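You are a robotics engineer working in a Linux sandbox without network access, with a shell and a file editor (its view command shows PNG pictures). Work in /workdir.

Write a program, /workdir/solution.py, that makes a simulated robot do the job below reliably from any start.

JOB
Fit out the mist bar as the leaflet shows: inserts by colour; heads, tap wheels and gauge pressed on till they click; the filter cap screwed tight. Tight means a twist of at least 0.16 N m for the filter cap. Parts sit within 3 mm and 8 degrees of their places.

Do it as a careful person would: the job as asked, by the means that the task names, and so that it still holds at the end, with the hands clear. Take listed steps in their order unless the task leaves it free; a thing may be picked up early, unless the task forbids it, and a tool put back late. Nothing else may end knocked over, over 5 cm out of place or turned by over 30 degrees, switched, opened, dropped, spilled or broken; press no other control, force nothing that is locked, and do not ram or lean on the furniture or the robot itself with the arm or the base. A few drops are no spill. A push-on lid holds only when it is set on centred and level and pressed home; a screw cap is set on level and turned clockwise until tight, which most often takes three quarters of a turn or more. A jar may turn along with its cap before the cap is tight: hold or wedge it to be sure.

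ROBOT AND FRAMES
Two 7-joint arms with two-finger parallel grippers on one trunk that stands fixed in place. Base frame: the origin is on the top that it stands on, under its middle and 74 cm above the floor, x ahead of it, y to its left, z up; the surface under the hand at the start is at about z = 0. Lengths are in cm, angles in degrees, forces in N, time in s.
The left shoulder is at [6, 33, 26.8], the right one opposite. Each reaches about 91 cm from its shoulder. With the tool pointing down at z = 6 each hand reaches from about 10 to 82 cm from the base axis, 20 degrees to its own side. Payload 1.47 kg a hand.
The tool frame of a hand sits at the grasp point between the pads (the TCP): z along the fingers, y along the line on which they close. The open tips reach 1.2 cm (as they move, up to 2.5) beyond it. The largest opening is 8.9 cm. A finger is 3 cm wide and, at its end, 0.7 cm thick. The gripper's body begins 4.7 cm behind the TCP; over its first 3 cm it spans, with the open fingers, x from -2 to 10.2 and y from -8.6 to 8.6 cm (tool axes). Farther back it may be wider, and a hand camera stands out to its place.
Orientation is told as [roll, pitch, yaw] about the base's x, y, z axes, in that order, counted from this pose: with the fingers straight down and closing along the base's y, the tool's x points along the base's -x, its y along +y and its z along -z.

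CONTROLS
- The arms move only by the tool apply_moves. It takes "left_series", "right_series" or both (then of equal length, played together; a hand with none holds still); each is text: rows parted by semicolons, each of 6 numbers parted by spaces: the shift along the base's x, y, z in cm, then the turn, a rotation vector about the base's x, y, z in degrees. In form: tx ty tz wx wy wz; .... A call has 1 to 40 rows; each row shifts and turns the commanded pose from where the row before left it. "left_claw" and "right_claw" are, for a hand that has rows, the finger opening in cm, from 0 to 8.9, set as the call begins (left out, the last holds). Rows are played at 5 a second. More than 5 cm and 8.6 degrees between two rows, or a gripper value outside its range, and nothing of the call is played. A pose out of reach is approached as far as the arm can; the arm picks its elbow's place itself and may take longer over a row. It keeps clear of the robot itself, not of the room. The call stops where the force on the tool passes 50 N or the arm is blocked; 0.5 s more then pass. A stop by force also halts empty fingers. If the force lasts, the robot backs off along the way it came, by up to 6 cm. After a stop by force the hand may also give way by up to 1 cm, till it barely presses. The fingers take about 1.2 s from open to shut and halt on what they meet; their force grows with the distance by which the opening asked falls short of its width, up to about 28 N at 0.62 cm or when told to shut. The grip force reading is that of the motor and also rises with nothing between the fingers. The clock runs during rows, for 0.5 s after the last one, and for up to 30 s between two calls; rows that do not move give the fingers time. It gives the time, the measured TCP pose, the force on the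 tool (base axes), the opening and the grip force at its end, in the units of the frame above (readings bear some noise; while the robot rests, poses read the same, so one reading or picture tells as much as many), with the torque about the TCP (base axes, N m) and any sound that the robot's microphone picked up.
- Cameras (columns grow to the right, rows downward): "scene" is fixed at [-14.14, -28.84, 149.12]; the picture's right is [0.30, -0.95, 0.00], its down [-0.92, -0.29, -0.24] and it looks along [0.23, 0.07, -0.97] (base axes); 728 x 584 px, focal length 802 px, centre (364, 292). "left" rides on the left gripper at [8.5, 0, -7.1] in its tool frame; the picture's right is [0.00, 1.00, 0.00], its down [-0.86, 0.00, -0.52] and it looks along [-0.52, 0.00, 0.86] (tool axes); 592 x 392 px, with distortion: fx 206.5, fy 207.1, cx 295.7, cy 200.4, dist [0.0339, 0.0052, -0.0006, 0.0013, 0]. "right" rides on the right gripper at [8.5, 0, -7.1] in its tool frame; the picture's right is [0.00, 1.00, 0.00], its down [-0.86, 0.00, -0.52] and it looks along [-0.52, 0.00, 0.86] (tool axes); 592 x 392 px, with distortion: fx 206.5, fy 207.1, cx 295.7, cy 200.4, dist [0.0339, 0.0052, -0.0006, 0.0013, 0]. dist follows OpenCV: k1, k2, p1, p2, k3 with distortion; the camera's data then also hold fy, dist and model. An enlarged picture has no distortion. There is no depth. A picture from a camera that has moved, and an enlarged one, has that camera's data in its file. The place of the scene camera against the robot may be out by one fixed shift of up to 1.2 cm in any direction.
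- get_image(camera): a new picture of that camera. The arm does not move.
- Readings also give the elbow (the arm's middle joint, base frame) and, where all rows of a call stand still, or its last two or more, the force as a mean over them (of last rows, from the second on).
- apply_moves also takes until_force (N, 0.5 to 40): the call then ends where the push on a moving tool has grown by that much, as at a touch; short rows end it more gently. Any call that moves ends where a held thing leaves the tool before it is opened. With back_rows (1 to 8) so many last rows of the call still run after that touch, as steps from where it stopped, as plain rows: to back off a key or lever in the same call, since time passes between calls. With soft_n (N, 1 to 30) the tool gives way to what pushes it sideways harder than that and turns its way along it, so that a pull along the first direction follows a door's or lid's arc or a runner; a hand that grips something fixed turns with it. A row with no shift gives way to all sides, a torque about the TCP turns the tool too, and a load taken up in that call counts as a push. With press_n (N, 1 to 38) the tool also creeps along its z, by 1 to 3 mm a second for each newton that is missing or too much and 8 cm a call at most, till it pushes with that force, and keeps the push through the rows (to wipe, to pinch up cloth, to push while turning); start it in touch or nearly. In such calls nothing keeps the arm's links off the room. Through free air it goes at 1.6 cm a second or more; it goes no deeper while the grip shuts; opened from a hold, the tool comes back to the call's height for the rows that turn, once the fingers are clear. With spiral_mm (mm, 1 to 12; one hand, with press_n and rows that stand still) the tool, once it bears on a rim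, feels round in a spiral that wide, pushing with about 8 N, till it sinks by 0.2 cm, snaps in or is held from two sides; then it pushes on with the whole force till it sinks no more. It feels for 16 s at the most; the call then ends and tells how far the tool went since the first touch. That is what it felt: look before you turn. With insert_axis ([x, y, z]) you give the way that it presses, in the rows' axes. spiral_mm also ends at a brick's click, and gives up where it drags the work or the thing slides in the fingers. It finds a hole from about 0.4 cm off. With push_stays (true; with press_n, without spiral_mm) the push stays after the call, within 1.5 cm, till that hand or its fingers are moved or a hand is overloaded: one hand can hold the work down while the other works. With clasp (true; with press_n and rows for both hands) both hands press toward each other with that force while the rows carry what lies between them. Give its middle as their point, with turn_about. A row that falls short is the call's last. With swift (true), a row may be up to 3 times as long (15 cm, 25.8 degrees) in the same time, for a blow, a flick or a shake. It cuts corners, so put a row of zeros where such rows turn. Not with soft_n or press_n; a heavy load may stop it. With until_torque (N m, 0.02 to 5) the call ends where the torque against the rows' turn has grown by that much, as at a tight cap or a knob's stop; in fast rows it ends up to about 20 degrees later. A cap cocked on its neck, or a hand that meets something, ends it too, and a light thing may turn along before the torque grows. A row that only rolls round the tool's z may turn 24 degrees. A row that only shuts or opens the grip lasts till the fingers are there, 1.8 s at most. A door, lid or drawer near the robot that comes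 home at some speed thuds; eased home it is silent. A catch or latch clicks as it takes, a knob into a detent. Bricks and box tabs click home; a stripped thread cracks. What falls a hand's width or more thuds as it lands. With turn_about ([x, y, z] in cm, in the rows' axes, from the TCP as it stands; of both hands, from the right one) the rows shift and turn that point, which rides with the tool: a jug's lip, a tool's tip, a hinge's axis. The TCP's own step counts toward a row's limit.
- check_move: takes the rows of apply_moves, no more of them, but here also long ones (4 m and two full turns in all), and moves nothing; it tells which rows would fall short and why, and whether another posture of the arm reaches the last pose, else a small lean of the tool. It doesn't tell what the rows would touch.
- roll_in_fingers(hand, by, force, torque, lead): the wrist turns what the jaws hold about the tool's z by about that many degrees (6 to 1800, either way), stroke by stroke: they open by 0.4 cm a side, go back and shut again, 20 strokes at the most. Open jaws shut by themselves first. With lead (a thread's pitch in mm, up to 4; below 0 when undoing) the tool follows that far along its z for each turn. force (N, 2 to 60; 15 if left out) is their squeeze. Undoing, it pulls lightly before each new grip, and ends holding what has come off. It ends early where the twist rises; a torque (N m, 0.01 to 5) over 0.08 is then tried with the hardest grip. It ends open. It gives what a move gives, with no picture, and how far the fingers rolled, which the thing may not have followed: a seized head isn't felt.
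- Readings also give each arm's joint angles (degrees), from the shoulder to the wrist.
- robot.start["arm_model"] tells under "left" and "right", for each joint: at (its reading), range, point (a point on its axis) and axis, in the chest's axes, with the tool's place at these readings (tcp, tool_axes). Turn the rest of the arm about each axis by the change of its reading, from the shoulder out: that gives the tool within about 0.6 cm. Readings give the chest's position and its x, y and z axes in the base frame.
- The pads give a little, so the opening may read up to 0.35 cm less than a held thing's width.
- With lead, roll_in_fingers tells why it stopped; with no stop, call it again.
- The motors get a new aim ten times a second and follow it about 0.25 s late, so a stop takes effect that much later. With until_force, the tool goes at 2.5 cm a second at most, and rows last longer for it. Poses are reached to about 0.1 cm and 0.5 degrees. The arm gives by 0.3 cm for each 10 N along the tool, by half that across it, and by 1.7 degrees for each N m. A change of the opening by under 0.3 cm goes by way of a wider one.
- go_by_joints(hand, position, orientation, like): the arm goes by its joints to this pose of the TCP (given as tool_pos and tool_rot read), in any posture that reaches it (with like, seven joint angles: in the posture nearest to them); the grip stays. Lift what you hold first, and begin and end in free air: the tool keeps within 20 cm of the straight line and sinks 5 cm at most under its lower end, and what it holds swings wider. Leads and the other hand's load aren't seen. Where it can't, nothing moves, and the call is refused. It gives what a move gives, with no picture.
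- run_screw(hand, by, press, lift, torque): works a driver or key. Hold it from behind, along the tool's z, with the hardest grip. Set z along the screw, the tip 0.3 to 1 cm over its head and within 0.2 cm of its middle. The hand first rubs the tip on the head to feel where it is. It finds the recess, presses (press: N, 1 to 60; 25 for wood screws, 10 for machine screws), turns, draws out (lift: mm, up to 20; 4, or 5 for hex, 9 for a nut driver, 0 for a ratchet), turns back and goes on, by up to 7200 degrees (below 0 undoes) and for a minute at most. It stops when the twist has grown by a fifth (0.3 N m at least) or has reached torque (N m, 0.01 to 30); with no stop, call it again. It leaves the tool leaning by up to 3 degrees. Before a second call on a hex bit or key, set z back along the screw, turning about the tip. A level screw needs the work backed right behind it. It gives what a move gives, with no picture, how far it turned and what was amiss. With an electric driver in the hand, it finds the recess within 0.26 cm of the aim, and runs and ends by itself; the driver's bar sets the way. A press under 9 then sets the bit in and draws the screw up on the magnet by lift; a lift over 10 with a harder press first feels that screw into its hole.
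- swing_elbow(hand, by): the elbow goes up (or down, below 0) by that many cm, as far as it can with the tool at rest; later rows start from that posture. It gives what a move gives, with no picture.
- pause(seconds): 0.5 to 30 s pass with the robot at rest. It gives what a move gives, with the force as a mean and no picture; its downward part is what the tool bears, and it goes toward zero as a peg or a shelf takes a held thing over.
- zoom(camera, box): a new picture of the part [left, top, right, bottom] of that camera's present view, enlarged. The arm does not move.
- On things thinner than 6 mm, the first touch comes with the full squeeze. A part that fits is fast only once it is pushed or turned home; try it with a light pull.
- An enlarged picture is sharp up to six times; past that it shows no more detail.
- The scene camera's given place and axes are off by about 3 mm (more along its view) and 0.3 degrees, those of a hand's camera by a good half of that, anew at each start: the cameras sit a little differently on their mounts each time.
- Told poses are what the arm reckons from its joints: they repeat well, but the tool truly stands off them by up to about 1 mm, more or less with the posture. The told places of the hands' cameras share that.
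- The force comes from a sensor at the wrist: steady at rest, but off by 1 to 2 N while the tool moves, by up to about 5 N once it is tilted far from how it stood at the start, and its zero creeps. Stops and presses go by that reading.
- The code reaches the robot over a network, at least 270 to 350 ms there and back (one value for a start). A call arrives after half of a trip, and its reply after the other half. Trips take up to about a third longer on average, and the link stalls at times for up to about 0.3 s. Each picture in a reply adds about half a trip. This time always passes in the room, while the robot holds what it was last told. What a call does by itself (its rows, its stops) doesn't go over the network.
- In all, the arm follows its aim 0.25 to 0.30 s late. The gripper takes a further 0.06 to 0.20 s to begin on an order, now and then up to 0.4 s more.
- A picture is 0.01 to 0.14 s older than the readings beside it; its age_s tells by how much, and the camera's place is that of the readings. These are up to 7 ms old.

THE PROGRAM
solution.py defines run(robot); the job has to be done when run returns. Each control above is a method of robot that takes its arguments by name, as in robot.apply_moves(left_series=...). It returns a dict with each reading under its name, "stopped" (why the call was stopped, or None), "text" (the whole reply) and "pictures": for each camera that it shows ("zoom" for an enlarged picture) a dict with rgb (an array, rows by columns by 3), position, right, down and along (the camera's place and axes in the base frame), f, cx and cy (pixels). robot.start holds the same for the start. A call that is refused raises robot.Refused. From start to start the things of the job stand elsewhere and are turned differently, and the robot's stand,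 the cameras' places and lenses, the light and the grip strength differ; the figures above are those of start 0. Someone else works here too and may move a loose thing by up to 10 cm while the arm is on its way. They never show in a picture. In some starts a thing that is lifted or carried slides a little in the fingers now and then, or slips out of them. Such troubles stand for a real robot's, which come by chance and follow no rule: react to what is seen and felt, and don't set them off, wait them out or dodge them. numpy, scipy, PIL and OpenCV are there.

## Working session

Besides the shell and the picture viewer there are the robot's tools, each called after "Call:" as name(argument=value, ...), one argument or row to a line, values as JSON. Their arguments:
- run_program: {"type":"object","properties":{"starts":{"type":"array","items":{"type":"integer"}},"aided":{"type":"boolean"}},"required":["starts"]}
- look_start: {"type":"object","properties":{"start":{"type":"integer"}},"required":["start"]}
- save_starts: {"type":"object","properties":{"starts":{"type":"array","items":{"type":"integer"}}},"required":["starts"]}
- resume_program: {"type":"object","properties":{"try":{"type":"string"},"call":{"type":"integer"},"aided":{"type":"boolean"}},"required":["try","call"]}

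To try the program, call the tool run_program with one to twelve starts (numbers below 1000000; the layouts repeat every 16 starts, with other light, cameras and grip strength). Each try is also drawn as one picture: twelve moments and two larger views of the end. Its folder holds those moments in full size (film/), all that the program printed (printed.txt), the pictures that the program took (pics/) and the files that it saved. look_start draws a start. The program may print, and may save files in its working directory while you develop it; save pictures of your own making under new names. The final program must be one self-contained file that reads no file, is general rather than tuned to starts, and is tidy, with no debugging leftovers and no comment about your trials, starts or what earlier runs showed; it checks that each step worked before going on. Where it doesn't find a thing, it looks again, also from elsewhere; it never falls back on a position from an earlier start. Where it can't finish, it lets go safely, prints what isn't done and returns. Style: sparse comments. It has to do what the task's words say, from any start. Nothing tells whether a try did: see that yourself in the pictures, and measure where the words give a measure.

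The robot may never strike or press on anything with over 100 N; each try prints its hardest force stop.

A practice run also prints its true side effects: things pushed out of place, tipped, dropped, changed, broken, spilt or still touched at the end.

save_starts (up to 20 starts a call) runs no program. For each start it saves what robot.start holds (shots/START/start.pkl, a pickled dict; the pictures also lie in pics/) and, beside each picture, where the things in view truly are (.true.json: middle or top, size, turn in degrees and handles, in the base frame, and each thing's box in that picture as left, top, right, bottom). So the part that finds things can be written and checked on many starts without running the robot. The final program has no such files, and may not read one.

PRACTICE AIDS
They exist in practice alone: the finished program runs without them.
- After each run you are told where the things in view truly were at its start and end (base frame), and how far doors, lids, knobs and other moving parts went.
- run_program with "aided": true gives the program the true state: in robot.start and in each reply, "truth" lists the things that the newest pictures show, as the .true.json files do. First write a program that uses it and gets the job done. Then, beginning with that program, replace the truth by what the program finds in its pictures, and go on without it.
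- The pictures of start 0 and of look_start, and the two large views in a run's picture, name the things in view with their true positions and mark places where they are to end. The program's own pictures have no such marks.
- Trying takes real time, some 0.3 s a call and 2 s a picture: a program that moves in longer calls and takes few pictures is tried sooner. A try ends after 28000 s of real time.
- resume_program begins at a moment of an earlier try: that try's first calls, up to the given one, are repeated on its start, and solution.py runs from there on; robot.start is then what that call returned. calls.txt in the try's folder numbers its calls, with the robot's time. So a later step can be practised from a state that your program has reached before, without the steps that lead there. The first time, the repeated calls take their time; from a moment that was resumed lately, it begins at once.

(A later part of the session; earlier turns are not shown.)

```bash
cd /workdir/dev && cat p3_view.py p4_scene.py
```

```text
# ---------------------------------------------------------------- pictures and model fitting

TONE_MIX = np.array([[-1, 1, 0], [1, -1, 0], [-1, 0, 1], [0.5, 0.5, -1], [-0.5, -0.4, -0.1], [-0.3, 0, 1.3],
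                     [0, 0, 0]])


def tone_maps(contrast):
    r, g, b = np.moveaxis(contrast, -1, 0)
    green = ramp(2 * g - r - b, 0.25, 0.45) * ramp(g - r, 0.1, 0.2)
    blue = ramp(b - r, 0.55, 0.75) * ramp(b - g, 0.25, 0.4)
    red = ramp(r - g, 0.2, 0.4)
    yellow = ramp((r + g) / 2 - b, 0.25, 0.5) * ramp(g, -0.8, -0.5) * (1 - red) * (1 - green)
    neutral = (1 - green) * (1 - blue)
    black = ramp(1.5 * (b - r) - r, 0.75, 1.05) * ramp(-r, 0.2, 0.45) * neutral
    white = ramp(b - r, 0.17, 0.3) * ramp(r, -0.3, -0.1) * neutral
    return np.stack([green, red, blue, yellow, black, white]).astype(np.float32)


class View:
    """A picture and its camera; `fix` is the correction of the camera's mount (shift, turn)."""

    def __init__(self, picture, fix=None):
        rgb = np.asarray(picture["rgb"])
        self.f = np.array([picture["f"], picture.get("fy", picture["f"])], float)
        self.c = np.array([picture["cx"], picture["cy"]], float) - 0.5
        if picture.get("dist") is not None:
            lens = np.array([[self.f[0], 0, self.c[0]], [0, self.f[1], self.c[1]], [0, 0, 1]])
            rgb = cv2.undistort(rgb, lens, np.array(picture["dist"], float))
        self.rgb = rgb.astype(np.float32)
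        self.size = np.array(rgb.shape[1::-1])
        self.told_eye = np.array(picture["position"], float)
        self.told_axes = np.array([picture["right"], picture["down"], picture["along"]], float)
        self.fix = np.zeros(6) if fix is None else fix
        self.hand, self.fixtures = [], []

    @property
    def eye(self):
        return self.told_eye + self.fix[:3] @ self.told_axes

    @property
    def axes(self):
        return self.told_axes + np.cross(self.fix[3:] @ self.told_axes, self.told_axes)

    def project(self, points):
        q = (points - self.eye) @ self.axes.T
        return self.c + self.f * q[..., :2] / np.maximum(q[..., 2:], 0.5)

    def ray(self, uv):
        q = (np.asarray(uv, float) - self.c) / self.f
        return unit(np.concatenate([q, np.ones_like(q[..., :1])], -1) @ self.axes)

    def ground(self, uv, z):
        d = self.ray(uv)
        return self.eye + d * (z - self.eye[2]) / np.minimum(d[..., 2:], -0.02)

    def scale(self, point):
        return self.f[0] / max((point - self.eye) @ self.axes[2], 0.5)

    def inside(self, uv, margin=0):
        return ((uv >= margin) & (uv <= self.size - 1 - margin)).all(-1)

    def pixels(self, uv):
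        col, row = np.moveaxis(np.clip(uv.round().astype(int), 0, self.size - 1), -1, 0)
        return row, col

    def cover(self, things, grow=2):
        mask = np.zeros(self.rgb.shape[:2], np.uint8)
        for thing in things:
            corners = thing.corners
            ahead = (corners - self.eye) @ self.axes[2]
            if ahead.max() > 2:
                near, far = np.nonzero((ahead[:, None] < 2) & (ahead > 2))
                cut = ((2 - ahead[near]) / (ahead[far] - ahead[near]))[:, None]
                corners = np.vstack([corners[ahead > 2], corners[near] * (1 - cut) + corners[far] * cut])
                cv2.fillConvexPoly(mask, cv2.convexHull(self.project(corners).round().astype(np.int32)), 1)
        return cv2.dilate(mask, np.ones((2 * grow + 1,) * 2, np.uint8)) > 0

    @cached_property
    def logs(self):
        return np.log(cv2.GaussianBlur(self.rgb, (0, 0), 0.8) + 10)

    @cached_property
    def wood(self):
        logs = self.logs[::3, ::3].reshape(-1, 3)
        warm = (logs[:, 0] - logs[:, 2] > 0.33) & (logs[:, 1] > np.percentile(logs[:, 1], 85) - 0.7)
        return np.median(logs[warm] if warm.any() else logs, axis=0)

    @cached_property
    def masked(self):
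        return self.cover(self.fixtures + self.hand)

    @cached_property
    def plain_tones(self):
        return tone_maps(self.logs - self.wood)

    @cached_property
    def tones(self):
        """How much each pixel looks like each tone, against the surface around it."""
        shrink = max(1.0, 0.45 * self.scale(self.ground(self.size / 2, 0)))
        filled = np.where(self.masked[..., None], self.wood, self.logs).astype(np.float32)
        small = cv2.resize(filled, None, fx=1 / shrink, fy=1 / shrink, interpolation=cv2.INTER_AREA)
        around = cv2.medianBlur((small * 45).clip(0, 255).astype(np.uint8), 29).astype(np.float32) / 45
        return tone_maps(self.logs - cv2.resize(around, tuple(map(int, self.size))))

    def visible(self, edges, hidden):
        uv = self.project(edges[0])
        keep = self.inside(uv, 4) & ~hidden[self.pixels(uv)]
        return tuple(column[keep] for column in edges)

    def measure(self, edges, reach):
        """Offsets (px) from the model's edges to the picture's, their weights, and px per cm of shift."""
        points, tangents, outward, tones = edges
        uv = self.project(points)
        tangent = unit(self.project(points + 0.01 * tangents) - uv)
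        normal = tangent[:, ::-1] * [1, -1]
        normal *= np.where(((self.project(points + 0.01 * outward) - uv) * normal).sum(1) < 0, -1, 1)[:, None]
        s = np.arange(-np.ceil(reach) - 8, np.ceil(reach) + 8.1, 0.5)
        colour = 0
        for aside in (-1.2, 0, 1.2):
            at = ((uv + aside * tangent)[:, None] + s[:, None] * normal[:, None]).astype(np.float32)
            colour = colour + cv2.remap(self.rgb, at, None, cv2.INTER_LINEAR, borderMode=cv2.BORDER_REPLICATE) / 3
        sharp, soft = (-gaussian_filter1d(np.log(colour + 12), width, axis=1, order=1) for width in (2, 7))
        toned = [np.einsum("nmk,nk->nm", change, TONE_MIX[tones]) for change in (sharp, soft)]
        plain = [np.linalg.norm(change, axis=-1) for change in (sharp, soft)]
        fall = np.maximum(3 * (toned[0] - 0.85 * np.maximum(toned[1], 0)),  # shadows have soft edges
                          1.2 * (plain[0] - 0.85 * plain[1]))
        peak = (np.minimum(fall, 0.1 + 0.3 * fall) * (np.abs(s) <= reach) * (1 - 0.5 * (s / reach) ** 2)).argmax(1)
        rows = np.arange(len(uv))
        strength = fall[rows, peak]
        slope = np.linalg.norm(gaussian_filter1d(colour, 1.6, axis=1, order=1), axis=-1)
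        near = np.abs(np.arange(len(s)) - peak[:, None]) <= 3
        top = np.clip((slope * near).argmax(1), 1, len(s) - 2)
        a, b, c = (slope[rows, top + k] for k in (-1, 0, 1))
        offset = s[top] + 0.5 * np.clip((c - a) / (2 * np.maximum(2 * b - a - c, 1e-6)), -0.5, 0.5)
        weight = np.clip((strength - 0.015) / 0.025, 0, 1) * (b >= np.maximum(a, c))
        gain = np.stack([((self.project(points + 0.01 * e) - uv) * normal).sum(1) for e in np.eye(3)], 1) / 0.01
        return offset, weight, gain


def robust(offset, weight, reach):
    return weight * np.clip(1 - (offset / (0.6 * reach + 0.8)) ** 2, 0, 1) ** 2


def fit_solid(solid, views, spread, reach, axes=np.eye(3)):
    """Moves a copy of the solid onto the pictures' edges.

    `spread` is the prior on shift (cm) and turn (degrees) along `axes`; `reach` is the first search
    distance (cm). Each view may be slightly out of place, and edges may read slightly wide or narrow.
    The copy's score is the share of its outline that was found.
    """
    s = Solid(solid.kind, solid.centre, solid.axis)
    basis = np.kron(np.eye(2), axes)
    slack = np.r_[0.3, np.full(3 * len(views), 0.05 if len(views) > 1 else 0.001)]
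    prior = block_diag(basis @ np.diag(1 / np.r_[spread[:3], np.radians(spread[3:])] ** 2) @ basis.T, np.diag(slack ** -2))
    hidden = [view.cover(view.hand, int(0.2 * view.scale(s.centre))) for view in views]
    moved = np.zeros(len(prior))
    for shrink in (1, 1, 0.7, 0.5, 0.35, 0.25, 0.15, 0.1, 0, 0):
        normal, pull, found, total = prior.copy(), -prior @ moved, 0.0, 0
        for k, view in enumerate(views):
            own = slice(7 + 3 * k, 10 + 3 * k)
            edges = view.visible(s.moved(np.eye(3), moved[own]).edges(view.eye), hidden[k])
            if len(edges[0]) < 8:
                continue
            px = float(np.clip(reach * shrink * view.scale(s.centre), 2.0, 45.0))
            offset, weight, gain = view.measure(edges, px)
            offset -= moved[6]
            jac = np.zeros((len(offset), len(prior)))
            jac[:, :7], jac[:, own] = np.c_[gain, np.cross(edges[0] - s.centre, gain), np.ones(len(gain))], gain
            w = robust(offset, weight, px) / (len(offset) * (0.15 + 0.02 * px) ** 2)
            normal += jac.T @ (jac * w[:, None])
            pull += jac.T @ (offset * w)
            found += (weight * (np.abs(offset) < 1.2)).sum()
            total += len(offset)
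        step = np.linalg.solve(normal, pull)
        moved += step
        s.centre, s.axis = s.centre + step[:3], spin(step[3:6]) @ s.axis
        s.score = found / max(total, 1)
    return s


# ---------------------------------------------------------------- finding things

LEVELS = (0.0, 0.9)  # the table and the boards on it
PITCH, BAR_TOP, SOCKET_TOP, STEM_TOP, NECK_TOP = 4.4, 3.0, 4.5, 4.15, 5.6
STEM_ROW, GAUGE_STEM, NECK = -4.4, (-2.1, 13.8), (-2.1, 19.2)
SHEET_WIDTH, SHEET_HEIGHT, SHEET_DEPTH = 42.0, 26.3, 15.2


class Bar:
    """The origin lies under the middle socket; y runs along the sockets toward the filter."""

    def __init__(self, origin, yaw, colours):
        self.origin, self.yaw, self.colours = origin, yaw, colours

    def at(self, x, y, z=0.0):
        return self.origin + x * heading(self.yaw) + y * heading(self.yaw + 90) + z * UP

    def box(self, xs, ys, top):
        return Block([self.at(*corner) for corner in itertools.product(xs, ys, (-1, top))])

    def blocks(self):
        return [self.box((-7.5, 3.1), (-12.9, 23.5), 0.6), self.box((-6.9, 2.7), (-12.0, 22.4), BAR_TOP),
                self.box((0, 4.3), (18.2, 20.2), 2.6), self.box((-1, 1), (-9.8, 9.8), SOCKET_TOP),
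                self.box((-4.8, -4.0), (-9.2, 9.2), STEM_TOP), pillar(self.at(*GAUGE_STEM), 0.5, STEM_TOP),
                pillar(self.at(*NECK), 2.05, NECK_TOP)]

    def edges(self):
        neck = self.at(*NECK, NECK_TOP)
        circles = [circle(neck, 1.84, "red"), circle(neck, 1.51, "red", -1)]
        for k, colour in enumerate(self.colours):
            circles += [circle(self.at(0, (k - 2) * PITCH, BAR_TOP), 1.74, colour),
                        circle(self.at(0, (k - 2) * PITCH, SOCKET_TOP - 0.03), 0.645, "black")]
        return tuple(np.concatenate(column) for column in zip(*circles))


def fit_bar(bar, views, spread, reach, occluders=(), fix=None):
    """Returns the bar moved onto the pictures' edges and the share of them found.

    `fix`, the mount correction that the views share, is refined in place if given.
    """
    bar = Bar(bar.origin, bar.yaw, bar.colours)
    mount = [0.2] * 3 + [np.radians(0.25)] * 3 if fix is not None else [1e-5] * 6
    prior = np.diag(1 / np.r_[spread, spread, spread / 12, mount] ** 2)
    hidden = [v.cover(list(occluders) + v.hand) for v in views]
    moved = np.zeros(9)
    for shrink in (1, 1, 0.7, 0.5, 0.3, 0.2, 0, 0):
        normal, pull, found, total = prior.copy(), -prior @ moved, 0.0, 0
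        for view, mask in zip(views, hidden):
            edges = view.visible(bar.edges(), mask)
            if len(edges[0]) < 12:
                continue
            px = float(np.clip(reach * shrink * view.scale(edges[0].mean(0)), 2.0, 30.0))
            offset, weight, gain = view.measure(edges, px)
            w = robust(offset, weight, px) / (max(len(offset), 100) * (0.1 + 0.02 * px) ** 2)
            jac = np.c_[gain[:, :2], np.cross(edges[0] - bar.origin, gain)[:, 2], -gain @ view.told_axes.T,
                        -np.cross(edges[0] - view.eye, gain) @ view.told_axes.T]
            normal += jac.T @ (jac * w[:, None])
            pull += jac.T @ (offset * w)
            found += (weight * (np.abs(offset) < 1.2)).sum()
            total += len(offset)
        step = np.linalg.solve(normal, pull)
        moved += step
        bar.origin, bar.yaw = bar.origin + np.r_[step[:2], 0], bar.yaw + np.degrees(step[2])
        if fix is not None:
            fix += step[3:]
    return bar, found / max(total, 30)


def outlines(likeness):
    return cv2.findContours((likeness > 0.5).astype(np.uint8), cv2.RETR_EXTERNAL, cv2.CHAIN_APPROX_NONE)[0]


def mean_seen(views, points, value):
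    """The mean of value(view, row, col) over the views that show each point; nan where none does."""
    total, count = 0.0, 0.0
    for view in views:
        uv = view.project(points)
        seen = view.inside(uv)
        total, count = total + seen * value(view, *view.pixels(uv)), count + seen
    return np.where(count > 0, total / np.maximum(count, 1), np.nan)


def find_bar(views):
    """Looks for five coloured discs in a row."""
    discs = []
    for view, colour in itertools.product(views, INSERTS):
        for outline in outlines(view.plain_tones[TONES.index(colour)]):
            if len(outline) > 30 and view.inside(outline[:, 0], 1).all():
                hull = view.ground(cv2.convexHull(outline)[:, 0], BAR_TOP)[:, :2].astype(np.float32)
                centre, radius = cv2.minEnclosingCircle(hull)
                if 1.45 < radius < 2.0 and cv2.contourArea(hull) > 5:
                    discs.append((np.r_[centre, 0], colour))
    spots = np.array([spot for spot, _ in discs])
    best, least = None, 0.8
    for a, b in itertools.permutations(spots, 2):
        if abs(flat(a, b) - 4 * PITCH) < 0.8:
            misses = np.linalg.norm(np.linspace(a, b, 5)[:, None] - spots, axis=-1)
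            bar = Bar((a + b) / 2, bearing(b - a) - 90, [discs[i][1] for i in misses.argmin(1)])
            stems = np.array([bar.at(STEM_ROW, y, BAR_TOP) for y in np.arange(-10, 22, 0.5)])
            metal = mean_seen(views, stems, greyness)
            if misses.min(1).max() < least and np.nansum(metal) > 0.5 * len(stems):
                best, least = bar, misses.min(1).max()
    return best


def greyness(view, row, col):
    contrast = view.logs[row, col] - view.wood
    return ramp(contrast[..., 2] - contrast[..., 0], 0.15, 0.35)


def find_leaflet(views, bar):
    """The leaning sheet behind the bar, by the step from wood to paper along its foot and sides."""
    def step(points, inward):
        inner, outer = (mean_seen(views, points + s * inward, greyness) for s in (1, -1))
        return np.nan_to_num(inner - outer).mean(-1)

    middle, rise = bar.at(0, 0), np.array([SHEET_DEPTH, 0, SHEET_HEIGHT]) / SHEET_HEIGHT
    gaps, across = np.arange(4, 26, 0.2), np.arange(-14, 14.1)[:, None]
    feet = []
    for yaw in bar.yaw + np.arange(-16, 16.1):
        line = middle + gaps[:, None, None] * heading(yaw) + across * heading(yaw + 90) + 0.3 * UP
        scores = step(line, 0.35 * heading(yaw)) + step(line, 0.7 * heading(yaw))
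        feet.append((scores.max() / 2, yaw, gaps[scores.argmax()]))
    score, yaw, gap = max(feet)
    if score < 0.3:
        return []
    back, side = heading(yaw), heading(yaw + 90)
    shifts, heights = np.arange(-15, 15, 0.2), np.arange(1, 9, 0.5)[:, None]
    slope = middle + gap * back + shifts[:, None, None] * side + heights * (rise[0] * back + UP)
    scores = sum(step(slope + s * SHEET_WIDTH / 2 * side, -s * 0.5 * side) for s in (1, -1))
    foot = middle + (gap - 0.2) * back + shifts[scores.argmax()] * side
    section = (-UP, 0.4 * UP, SHEET_DEPTH * back + SHEET_HEIGHT * UP, (SHEET_DEPTH + 1) * back - UP)
    return [Block([foot + s * (SHEET_WIDTH / 2 + 0.2) * side + p for s in (1, -1) for p in section])]


def find_cloth(views):
    """The heap of yellow cloth, as a mound."""
    heaps = []
    for view in views:
        for outline in outlines(1.6 * cv2.blur(view.plain_tones[TONES.index("yellow")], (7, 7))):
            rim = view.ground(cv2.convexHull(outline)[:, 0], 1.5)[:, :2].astype(np.float32)
            if len(rim) > 5 and cv2.contourArea(outline) > 60 * view.scale(np.r_[rim.mean(0), 0]) ** 2:
                heaps.append((view.inside(outline[:, 0], 2).mean(), cv2.contourArea(outline), rim))
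    if not heaps:
        return []
    rim = max(heaps, key=lambda heap: heap[:2])[2]
    rim = np.c_[rim + 1.5 * unit(rim - rim.mean(0)), np.zeros(len(rim))]
    return [Block(rim - UP, rim + 3 * UP, 0.5 * (rim + rim.mean(0)) + 10 * UP)]


def match(solid, views, span):
    """Slides the solid over its support to where its colours fit best, and scores that."""
    steps = np.arange(-span, span + 0.01, 0.225)
    shifts = np.array([(x, y, 0) for x, y in itertools.product(steps, steps)])
    around, main, scores = ring(0, 1)[:, :2], TONES.index(solid.shape.tone), []
    for view in views:
        centre = view.project(solid.centre)
        if not view.inside(centre, solid.shape.radius * view.scale(solid.centre)):
            continue
        points, areas, tones = solid.skin(view.eye)
        if not (tones == main).any():
            scores.append(np.zeros(len(shifts)))
            continue
        uv, slide = view.project(points), (view.project(solid.centre + shifts) - centre)[:, None]
        row, col = view.pixels(uv + slide)
        filled = view.tones[tones, row, col] @ areas / areas.sum()
        clear = 1 - ramp(view.masked[row, col] @ areas / areas.sum(), 0.6, 0.9)
        body = uv[tones == main]
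        row, col = view.pixels(body[(body @ around.T).argmax(0)] + around * (0.3 * view.scale(solid.centre) + 1) + slide)
        spill = (view.tones[main, row, col] * ~view.masked[row, col]).mean(1)
        scores.append((filled - spill) * clear)
    if not scores:
        return Solid(solid.kind, solid.centre, solid.axis, -1.0)
    scores = np.sort(scores, axis=0)
    total = (scores[1:] if len(scores) > 2 else scores).mean(0)
    return Solid(solid.kind, solid.centre + shifts[total.argmax()], solid.axis, float(total.max()))


def stances(kind, view, uv, level):
    """The ways in which a part could rest on that level so that it shows at that pixel."""
    turns = range(0, 360 if kind in ("head", "gauge") else 180, 20)
    for axis in [UP] + [heading(turn) for turn in turns]:
        solid = Solid(kind, np.zeros(3), axis)
        solid.centre = view.ground(uv, level + solid.depth)
        points, areas, tones = solid.skin(view.eye)
        areas = areas * (tones == TONES.index(solid.shape.tone))
        if areas.any():
            shown = areas @ points / areas.sum()
            solid.centre = solid.centre + view.ground(uv, shown[2]) - shown
            yield solid


def spots(view, kind):
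    """Pixels at the middle of patches of the part's colour."""
    shape = SHAPES[kind]
    size = shape.radius * view.scale(view.ground(view.size / 2, 2))
    likeness = view.tones[TONES.index(shape.tone)] * ~view.masked
    smooth = cv2.GaussianBlur(likeness, (0, 0), 0.6 * size)
    window = np.ones((2 * int(size) + 1,) * 2, np.uint8)
    peaks = (smooth >= cv2.dilate(smooth, window)) & (smooth > 0.33)
    peaks &= cv2.blur(likeness, (int(7 * size + 10),) * 2) < 0.55
    return cv2.connectedComponentsWithStats(peaks.astype(np.uint8))[3][1:]


def overlap(a, b):
    return min(a.distance(b.centre), b.distance(a.centre)) < 0.3


def settle(guess, views):
    """Refines a guess on the outlines, and scores it by colour and outline together."""
    views = [v for v in views if v.inside(v.project(guess.centre))]
    solid = fit_solid(guess, views, [0.5, 0.5, 0.5, 1, 1, 12], 0.45)
    solid.score = match(solid, views, 0).score * (0.3 + 0.7 * solid.score)
    return solid


def find_parts(views, kinds, level=np.mean(LEVELS)):
    """All that looks like a loose part, the most convincing first."""
    found = []
    for kind, view in itertools.product(kinds, views):
        for uv in spots(view, kind):
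            rough = view.ground(uv, level + 1.5)
            if not 0 < rough[0] < 80 or any(p.kind == kind and p.score > 0.6 and p.distance(rough) < 0.4 for p in found):
                continue
            guesses = [match(s, views, 0.9) for s in stances(kind, view, uv, level)]
            ranked = sorted(guesses[1:], key=lambda s: -s.score)
            tried = [settle(s, views) for s in guesses[:1] + ranked[:1] if s.score > 0.3]
            if all(s.score < 0.7 for s in tried):
                tried += [settle(s, views) for s in ranked[1:3] if s.score > 0.5]
            found += tried
    kept = []
    for part in sorted(found, key=lambda s: -s.score - 0.05 * s.axis[2]):
        free = all(block.distance(part.centre) > 0 for block in views[0].fixtures)
        if part.score > 0.36 and free and not any(overlap(part, other) for other in kept):
            kept.append(part)
    return kept


def placed(solid, axis, view, level):
    """The solid with that axis, moved along the line of sight until it rests on that level."""
    solid = Solid(solid.kind, solid.centre, axis)
    return Solid(solid.kind, view.ground(view.project(solid.centre), level + solid.depth), axis)


def locate(guess, views):
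    """The pose that fits close-up pictures best; a part that rests level is preferred to a tilted one."""
    def level_fits(axes):
        return [fit_solid(placed(guess, axis, views[0], level), views, [0.4, 0.4, 0.001, 0.01, 0.01, 15], 0.4)
                for axis in axes for level in levels]

    def free_fits(starts):
        return [fit_solid(start, views, [0.4, 0.4, 0.4, 15, 15, 15], 0.4) for start in starts]

    def ranked(solids):
        return sorted(solids, key=lambda s: -s.score)

    levels = LEVELS + (BAR_TOP,) * bool(guess.centre[2] - guess.depth > 2)
    ends = (1, -1) if guess.kind in ("head", "gauge") else (1,)
    lying = abs(guess.axis[2]) < 0.7
    level = ranked(level_fits([end * heading(bearing(guess.axis)) for end in ends] if lying else [UP * np.sign(guess.axis[2])]))
    free = ranked(free_fits([guess] + level[:2]))
    if max(level[0].score, free[0].score) < 0.8:
        sideways = [heading(turn) for turn in range(0, 180, 30)]
        level = ranked(level + level_fits([end * axis for end in ends for axis in [UP] + sideways]))
        tilted = [Solid(guess.kind, free[0].centre, unit(2 * UP + heading(turn))) for turn in range(0, 360, 60)]
        free = ranked(free + free_fits(free[:1] + level[:3] + tilted))
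    off_level = abs(turned(4 * free[0].lean)) > 4 * 5 or abs(free[0].centre[2] - level[0].centre[2]) > 0.5
    return free[0] if off_level and free[0].score > level[0].score + 0.07 else level[0]


def in_fingers(expected, view, axes):
    """Where a held part is: as gripped, unless the picture shows that it has slid or turned."""
    best = fit_solid(expected, [view], [0.1, 0.2, 0.03, 0.1, 0.1, 0.1], 0.3, axes)
    strayed = abs((best.centre - expected.centre) @ axes[:, 0]) > 0.2
    if best.score > 0.75 and not strayed:
        return best
    ranked = [(0.4, expected), (best.score - 0.1 * strayed, best)]
    for slide in (0.3, 0.8, 1.3, -0.3, -0.8):
        guess = Solid(expected.kind, expected.centre - slide * UP, expected.axis)
        solid = fit_solid(guess, [view], [0.07, 0.2, 0.4, 0.1, 0.1, 0.1], 0.3, axes)
        ranked.append((solid.score - 0.07, solid))
    for turn in (7, -7, 16, -16, 28, -28):
        guess = Solid(expected.kind, expected.centre, spin(axes[:, 1] * np.radians(turn)) @ expected.axis)
        solid = fit_solid(guess, [view], [0.3, 0.2, 0.3, 0.1, 5, 0.1], 0.4, axes)
        ranked.append((solid.score - 0.2, solid))
    return max(ranked, key=lambda entry: entry[0])[1]


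def hollowness(solid, views, height):
    """How much darker the middle of an end face is than its edge; None where no view shows that face."""
    face, outward = solid.at(height), solid.axis * np.sign(height - 0.1)
    view = max(views, key=lambda v: unit(v.eye - face) @ outward)
    if unit(view.eye - face) @ outward < 0.3:
        return None
    frame = solid.frame(UP)
    middle, edge = (view.logs[view.pixels(view.project(face + ring(0, f * solid.shape.radius) @ frame))].mean(1)
                    for f in solid.shape.bore)
    return float(np.median(edge) - np.percentile(middle, 30))


def roughness(views, points):
    """The strongest edge that the pictures show near each point of the table."""
    worst = np.full(len(points), np.nan)
    for view in views:
        smooth = cv2.GaussianBlur(view.logs, (0, 0), 1.0)
        slope = np.hypot(*np.gradient(smooth, axis=(0, 1))).max(-1) * view.scale(view.ground(view.size / 2, 0))
        uv = view.project(points[:, None] + np.vstack([ring(0, r, 32) for r in np.arange(0, 2.8, 0.25)]))
        worst = np.fmax(worst, np.where(view.inside(uv).all(1), slope[view.pixels(uv)].max(1), np.nan))
    return np.nan_to_num(worst, nan=9.0)
```

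```bash
cd /workdir/dev && cat p5_arm.py p6_grasp.py
```

```text
# ---------------------------------------------------------------- arms

TOOL_DOWN = np.diag([-1.0, 1.0, -1.0])
WIDE_OPEN, PAD_HALF, PAD_LENGTH = 8.9, 1.5, 4.3
SHOULDER, WRIST_BACK, WRIST_ASIDE = 26.8, 27.7, 7.6
GIVE = 0.03  # cm per N along the tool


class Stuck(Exception):
    """A step did not go as planned."""


class Lost(Stuck):
    def __init__(self, kind, place):
        super().__init__(f"a {kind} part is not where it should be")
        self.kind, self.place = kind, place


def attitude(yaw, tilt):
    """Tool axes; a positive tilt raises the camera's side."""
    return spin(UP * np.radians(yaw)) @ TOOL_DOWN @ spin([0, np.radians(tilt), 0])


def series(rows):
    return ";".join(" ".join(f"{v:.4f}" for v in row) for row in rows)


def tip_reach(gap):
    return float(np.interp(gap, (0, 1, 2, 3, 4, 5, 6, 8.9), (2.44, 2.52, 2.53, 2.49, 2.41, 2.29, 2.12, 1.23)))


def hand_pieces(gap):
    """The gripper as (corners in tool axes, margin), fingers first."""
    def piece(zs, xs, near, far, margin):
        return np.array([(x, y, z) for z, ys in zip(zs, (near, far)) for x in xs for y in ys], float), margin

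    tip, y, pieces = tip_reach(gap), gap / 2, []
    for s in (1, -1):
        pad, back = s * (y + np.array([0, 0.7])), s * (y + np.array([0.7, 1.3]))
        pieces += [piece((tip, tip - PAD_LENGTH), (-PAD_HALF, PAD_HALF), pad, pad, 0.12),
                   piece((tip - 1, tip - PAD_LENGTH), (-0.8, 0.8), back, back, 0.1),
                   piece((tip - 3.7, tip - 7.3), (-1.5, 1.5), (s * y, s * (y + 2.4)), (0, s * (y + 5.2)), 0.4)]
    return pieces + [piece((-4.7, -8), (-2, 3.8), (-5.3, 5.3), (-5.3, 5.3), 0.7),
                     piece((-8, -18), (-3.8, 3.8), (-5.3, 5.3), (-5.3, 5.3), 0.8),
                     piece((-18, -31), (-4, 4), (-4, 4), (-4, 4), 1.0),
                     piece((-6.4, -9.8), (3.8, 10.5), (-1.9, 1.9), (-1.9, 1.9), 0.7)]


@lru_cache
def hand_points(gap):
    points, margins = [], []
    for corners, margin in hand_pieces(gap):
        c = corners.reshape(2, 2, 2, 3)
        sizes = [np.linalg.norm(np.diff(c, axis=k), axis=-1).max() for k in range(3)]
        shares = [np.linspace(0, 1, int(size / (0.3 + 1.4 * margin)) + 2) for size in sizes]
        grid = np.array([f for f in itertools.product(*shares) if min(f) == 0 or max(f) == 1])
        a, b, d = (np.c_[1 - f, f] for f in grid.T)
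        points.append(np.einsum("ni,nj,nk,ijkl->nl", a, b, d, c))
        margins.append(np.full(len(grid), margin))
    return np.vstack(points), np.concatenate(margins)


class Arm:
    """One arm with its camera. A pose is (x, y, z, yaw, tilt)."""

    def __init__(self, robot, name):
        self.robot, self.name, self.state = robot, name, robot.start
        self.side = 1 if name == "left" else -1
        shoulder = np.array(robot.start["arm_model"][name]["point"][1], float)
        self.base = (shoulder + robot.start["chest position"]) * [1, 1, 0]
        self.fix = np.zeros(6)
        self.lens = View(robot.start["pictures"][name])
        self.mount = (self.lens.told_eye - self.position) @ self.rotation
        self.mount_axes = self.lens.told_axes @ self.rotation
        self.heard, self.held, self.parked = [], None, False

    def reading(self, key):
        return np.array(self.state[f"{self.name}_{key}"], float)

    @property
    def position(self):
        return self.reading("tool_pos")

    @property
    def rotation(self):
        return Rotation.from_euler("xyz", self.reading("tool_rot"), degrees=True).as_matrix() @ TOOL_DOWN

    @property
    def gap(self):
        return float(self.reading("finger_gap"))

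    @property
    def pose(self):
        r = self.rotation
        yaw = bearing(r[:, 1]) - 90
        wound = self.azimuth(self.position) + 180 + self.side * self.reading("joint angles")[6]
        return np.r_[self.position, wound + turned(yaw - wound), np.degrees(np.arctan2(r[2, 0], -r[2, 2]))]

    def azimuth(self, point):
        return bearing(point[:2] - self.base[:2])

    def twist(self, pose):
        """Yaw against the arm's own direction; the wrist cannot pass through 0 or 360."""
        return (pose[3] - self.azimuth(pose)) % 360

    def wrist(self, pose):
        """The wrist's middle, and the direction from the tool's axis toward it."""
        along = attitude(*pose[3:])[:, 2]
        behind = pose[:3] - WRIST_BACK * along
        elbow = self.base + 52 * UP + 0.2 * (behind - self.base) * [1, 1, 0] - behind
        aside = unit(elbow - along * (elbow @ along))
        return behind + WRIST_ASIDE * aside, aside

    def within_reach(self, pose):
        wrist, aside = self.wrist(pose)
        twist, roll = self.twist(pose), bearing(aside @ attitude(*pose[3:])) % 360
        return (flat(wrist - WRIST_ASIDE * aside, self.base) > 18.3 and abs(twist - roll) < 130
                and np.linalg.norm(wrist - self.base - SHOULDER * UP) < 63.3
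                and min(twist, roll) > 12 and max(twist, roll) < 348
                and min(flat(point, self.base * [1, -1, 1]) for point in (pose, wrist)) > 21)

    def clearance(self, pose, gap, obstacles, held=None, floor=-9.0):
        """Room to spare between the hand, with what it holds, and the obstacles."""
        points, margins = hand_points(round(gap, 1))
        extra = held.corners[::2] if held else np.zeros((0, 3))
        points = np.vstack([pose[:3] + np.vstack([points, extra]) @ attitude(*pose[3:]).T, self.wrist(pose)[0]])
        margins = np.r_[margins, np.full(len(extra), 0.2), 7.0]
        room = np.min(points[:, 2] - margins) - floor
        for thing in obstacles:
            if thing.distance(pose[:3]) < (14 if abs(pose[4]) < 20 else 34):
                room = min(room, np.min(thing.distance(points) - margins))
        return room

    def holding(self):
        return self.held is not None and abs(self.gap - 2 * self.held.shape.radius) < 0.45

    def carried(self):
        return self.held.moved(self.rotation, self.position)

    def path(self, start, goal, stride, turn):
        """Poses from start to goal, swinging about the arm's base."""
        a, b = (np.r_[flat(p, self.base), self.azimuth(p), p[2:]] for p in (start, goal))
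        b[3] = b[1] + self.twist(goal)
        if not -12 < a[3] - a[1] < 372:
            a[3] = a[1] + self.twist(start)
        length = np.linalg.norm((b - a)[:3] * [1, np.radians(max(a[0], b[0])), 1])
        count = int(max(1, np.ceil(length / stride), np.ceil(np.hypot(*(b - a)[3:]) / turn)))
        steps = a + (b - a) * np.arange(1, count + 1)[:, None] / count
        return [np.r_[(self.base + s[0] * heading(s[1]))[:2], s[2:]] for s in steps]

    def rows(self, goals, stride, turn, rest=0):
        pose, rotation, rows = self.pose, self.rotation, []
        for goal in goals:
            for step in self.path(pose, np.array(goal, float), stride, turn):
                after = attitude(*step[3:])
                change = Rotation.from_matrix(after @ rotation.T).as_rotvec(degrees=True)
                rows.append(np.r_[step[:3] - pose[:3], change])
                pose, rotation = step, after
            rows += [np.zeros(6)] * rest
        return rows

    def call(self, control, **arguments):
        try:
            self.state = getattr(self.robot, control)(**arguments)
        except self.robot.Refused as refusal:
            raise Stuck(str(refusal)) from refusal
        self.heard += [line for line in self.state["text"].splitlines() if line.startswith("heard")]
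        return self.state["stopped"]

    def heard_click(self):
        return any("snap" in sound or "click" in sound for sound in self.heard)

    def play(self, rows, gap=None, **options):
        if gap is not None:
            options[f"{self.name}_claw"] = float(np.clip(gap, 0, WIDE_OPEN))
        for first in range(0, len(rows), 40):
            stopped = self.call("apply_moves", **{f"{self.name}_series": series(rows[first:first + 40])}, **options)
            if stopped:
                return stopped
        return None

    def go(self, *goals, gap=None):
        """Moves through free air."""
        stopped = self.play(self.rows(goals, 7, 18, rest=1), gap, swift=True)
        if stopped or np.linalg.norm(self.position - goals[-1][:3]) > 1.0:
            raise Stuck(f"the {self.name} arm fell short of its pose")

    @property
    def tangled(self):
        return abs(self.reading("joint angles")[2]) > 50

    def untangle(self):
        """Brings the elbow back over the arm, with the tool kept in its place."""
        like = [-self.side * self.azimuth(self.position), -15, 0, 105, 0, 75, self.side * (self.twist(self.pose) - 180)]
        self.call("go_by_joints", hand=self.name, position=self.position.tolist(),
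                  orientation=self.reading("tool_rot").tolist(), like=[float(joint) for joint in like])

    def reaches(self, *goals):
        rows = self.rows(goals, 25, 60)
        return "fall short" not in self.robot.check_move(**{f"{self.name}_series": series(rows)})["text"]

    def feel(self, *goals, force, stride=0.5):
        """Moves slowly; true where a touch ended the move."""
        return bool(self.play(self.rows(goals, stride, 3, rest=1), until_force=force))

    def grip(self, gap):
        self.play([np.zeros(6)] * 3, gap)

    def picture(self, point, zoom):
        """An enlarged picture centred on the point."""
        q = self.mount_axes @ ((point - self.position) @ self.rotation - self.mount)
        half = self.lens.size / 2 / zoom
        centre = np.clip(self.lens.c + self.lens.f * q[:2] / max(q[2], 1.0), half, self.lens.size - half)
        reply = self.robot.zoom(camera=self.name, box=np.r_[centre - half, centre + half].tolist())
        view = View(reply["pictures"]["zoom"], self.fix.copy())
        view.hand = [Block(self.position + corners @ self.rotation.T) for corners, _ in hand_pieces(self.gap)[:6]]
        return view

    def viewpoint(self, point, yaw, tilt, distance):
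        """The pose that shows the point clear of the fingers, in the upper half of the picture."""
        sight = unit(self.mount_axes[2] - 0.44 * self.mount_axes[1])
        return np.r_[point - attitude(yaw, tilt) @ (self.mount + distance * sight), yaw, tilt]


# ---------------------------------------------------------------- grasps

LOWEST_TILT, HIGHEST_TILT = -32, 76
FINAL_TILTS = (0, -15, -25, -30, 20, 45, 60, 65, 70, 75)


@dataclass
class Grasp:
    arm: Arm
    pose: np.ndarray
    gap: float
    held: Solid  # the part in tool axes
    final_tilt: float  # the tool's tilt for setting it down
    lying: bool  # whether it then lies
    room: float
    merit: float

    def unlike(self, other):
        """By how many degrees two grasps of a part differ."""
        return (abs(turned(self.pose[3] - other.pose[3])) + abs(self.pose[4] - other.pose[4])
                + abs(self.final_tilt - other.final_tilt) + 90 * (self.arm is not other.arm))


def down_in_tool(tilt):
    return attitude(0, tilt).T @ -UP


@lru_cache(maxsize=None)
def pad_spot(kind, axis_tilt, first, last):
    """Where on the pads a part is held best when it is turned between two supports.

    `axis_tilt` is the tool's tilt at which the part stands upright; `first` and `last` are the tool's
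    tilt and the height of the part's centre over the support. Returns the centre in tool axes and the
    length of the contact.
    """
    shape = SHAPES[kind]
    tip = tip_reach(2 * shape.radius)
    if axis_tilt == last[0] == 0:
        return np.array([0, 0, tip + shape.tips - shape.height / 2]), 1.5
    centres = np.array([(x, 0, z) for x in np.arange(-3.5, 3.5, 0.1) for z in np.arange(-1, 4.5, 0.1)])
    heights = np.linspace(*shape.band, 30)
    contact = centres[:, None] - (heights - shape.height / 2)[:, None] * down_in_tool(axis_tilt)
    depth = np.minimum(PAD_HALF - np.abs(contact[..., 0]), PAD_LENGTH / 2 - np.abs(contact[..., 2] - tip + PAD_LENGTH / 2))
    length = ramp(depth, 0, 0.3).mean(1) * np.ptp(shape.band)
    spare = np.min([height + (centres - tip * UP) @ down_in_tool(tilt) - PAD_HALF * abs(down_in_tool(tilt)[0])
                    for tilt, height in (first, last)], axis=0)
    best = np.argmax(np.where(spare >= 0.15, np.minimum(length, 1.5) + 0.6 * np.minimum(spare, 0.9), -1))
    return centres[best], float(length[best])


def approaches(part):
    """Yields (part, yaw, lean): the fingers close across the part, and tilting by `lean` would right it."""
    if part.lean < 1:
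        yield from ((part, yaw, 0) for yaw in range(0, 360, 15))
    elif part.lean > 179:
        yield from ((part, yaw, lean) for yaw in range(0, 360, 15) for lean in (180, -180))
    else:
        for way in [part, part.flipped()] if part.kind in INSERTS and part.lean > 60 else [part]:
            for aside in (0, 7, -7, 14, -14):
                yield way, bearing(way.axis) + 180 + aside, way.lean
                yield way, bearing(way.axis) + aside, -way.lean


def grasps(part, arms, obstacles):
    """The ways to take the part that leave room, to set it down standing or else lying."""
    shape = part.shape
    support = max(level for level in (*LEVELS, BAR_TOP) if level < max(part.centre[2] - part.depth, 0) + 0.1)
    near = [thing for thing in obstacles if thing.distance(part.centre) < 36]
    for (way, yaw, lean), final, lying in itertools.product(approaches(part), FINAL_TILTS, (False, True)):
        axis_tilt = final + 90 * np.sign(lean) * lying
        tilt = axis_tilt - lean
        if not LOWEST_TILT <= tilt <= HIGHEST_TILT or lying and abs(lean) < 60:
            continue
        centre, contact = pad_spot(part.kind, axis_tilt, (round(tilt), round(part.centre[2] - support, 2)),
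                                   (final, shape.radius if lying else shape.height / 2))
        pose = np.r_[part.centre - attitude(yaw, tilt) @ centre, yaw, tilt]
        held = Solid(part.kind, centre, -down_in_tool(axis_tilt))
        askew = angle(attitude(yaw, tilt) @ held.axis, way.axis)
        slack = 0.5 * np.ptp(shape.band) * np.sin(np.radians(askew))
        for arm in [arm for arm in arms if contact > 0.35 and arm.within_reach(pose)]:
            for extra in (0.8, 0.5, 0.25):
                gap = 2 * (shape.radius + extra + slack)
                room = arm.clearance(pose, gap, near)
                if not -0.6 < room < 0.2:
                    break
            merit = (2 * min(room, 0.5) + extra + 1.5 * min(contact, 1.2) - 0.04 * askew - 2.2 * lying
                     - 0.01 * max(abs(tilt), abs(final)) - 0.01 * flat(pose, arm.base))
            if room > 0:
                yield Grasp(arm, pose, gap, held, final, lying, room, merit)


def pose_for(held, point, yaw, tilt):
    """The pose that brings the held part's lowest point, under its centre, to the point."""
    carried = held.moved(attitude(yaw, tilt), 0)
    return np.r_[point + UP * carried.depth - carried.centre, yaw, tilt]


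def level_tilt(held, near):
    """The tilt, close to `near`, at which the held part stands or lies level."""
    upright = np.degrees(np.arctan2(held.axis[0], -held.axis[2]))
    return near + turned(4 * (upright - near)) / 4
```

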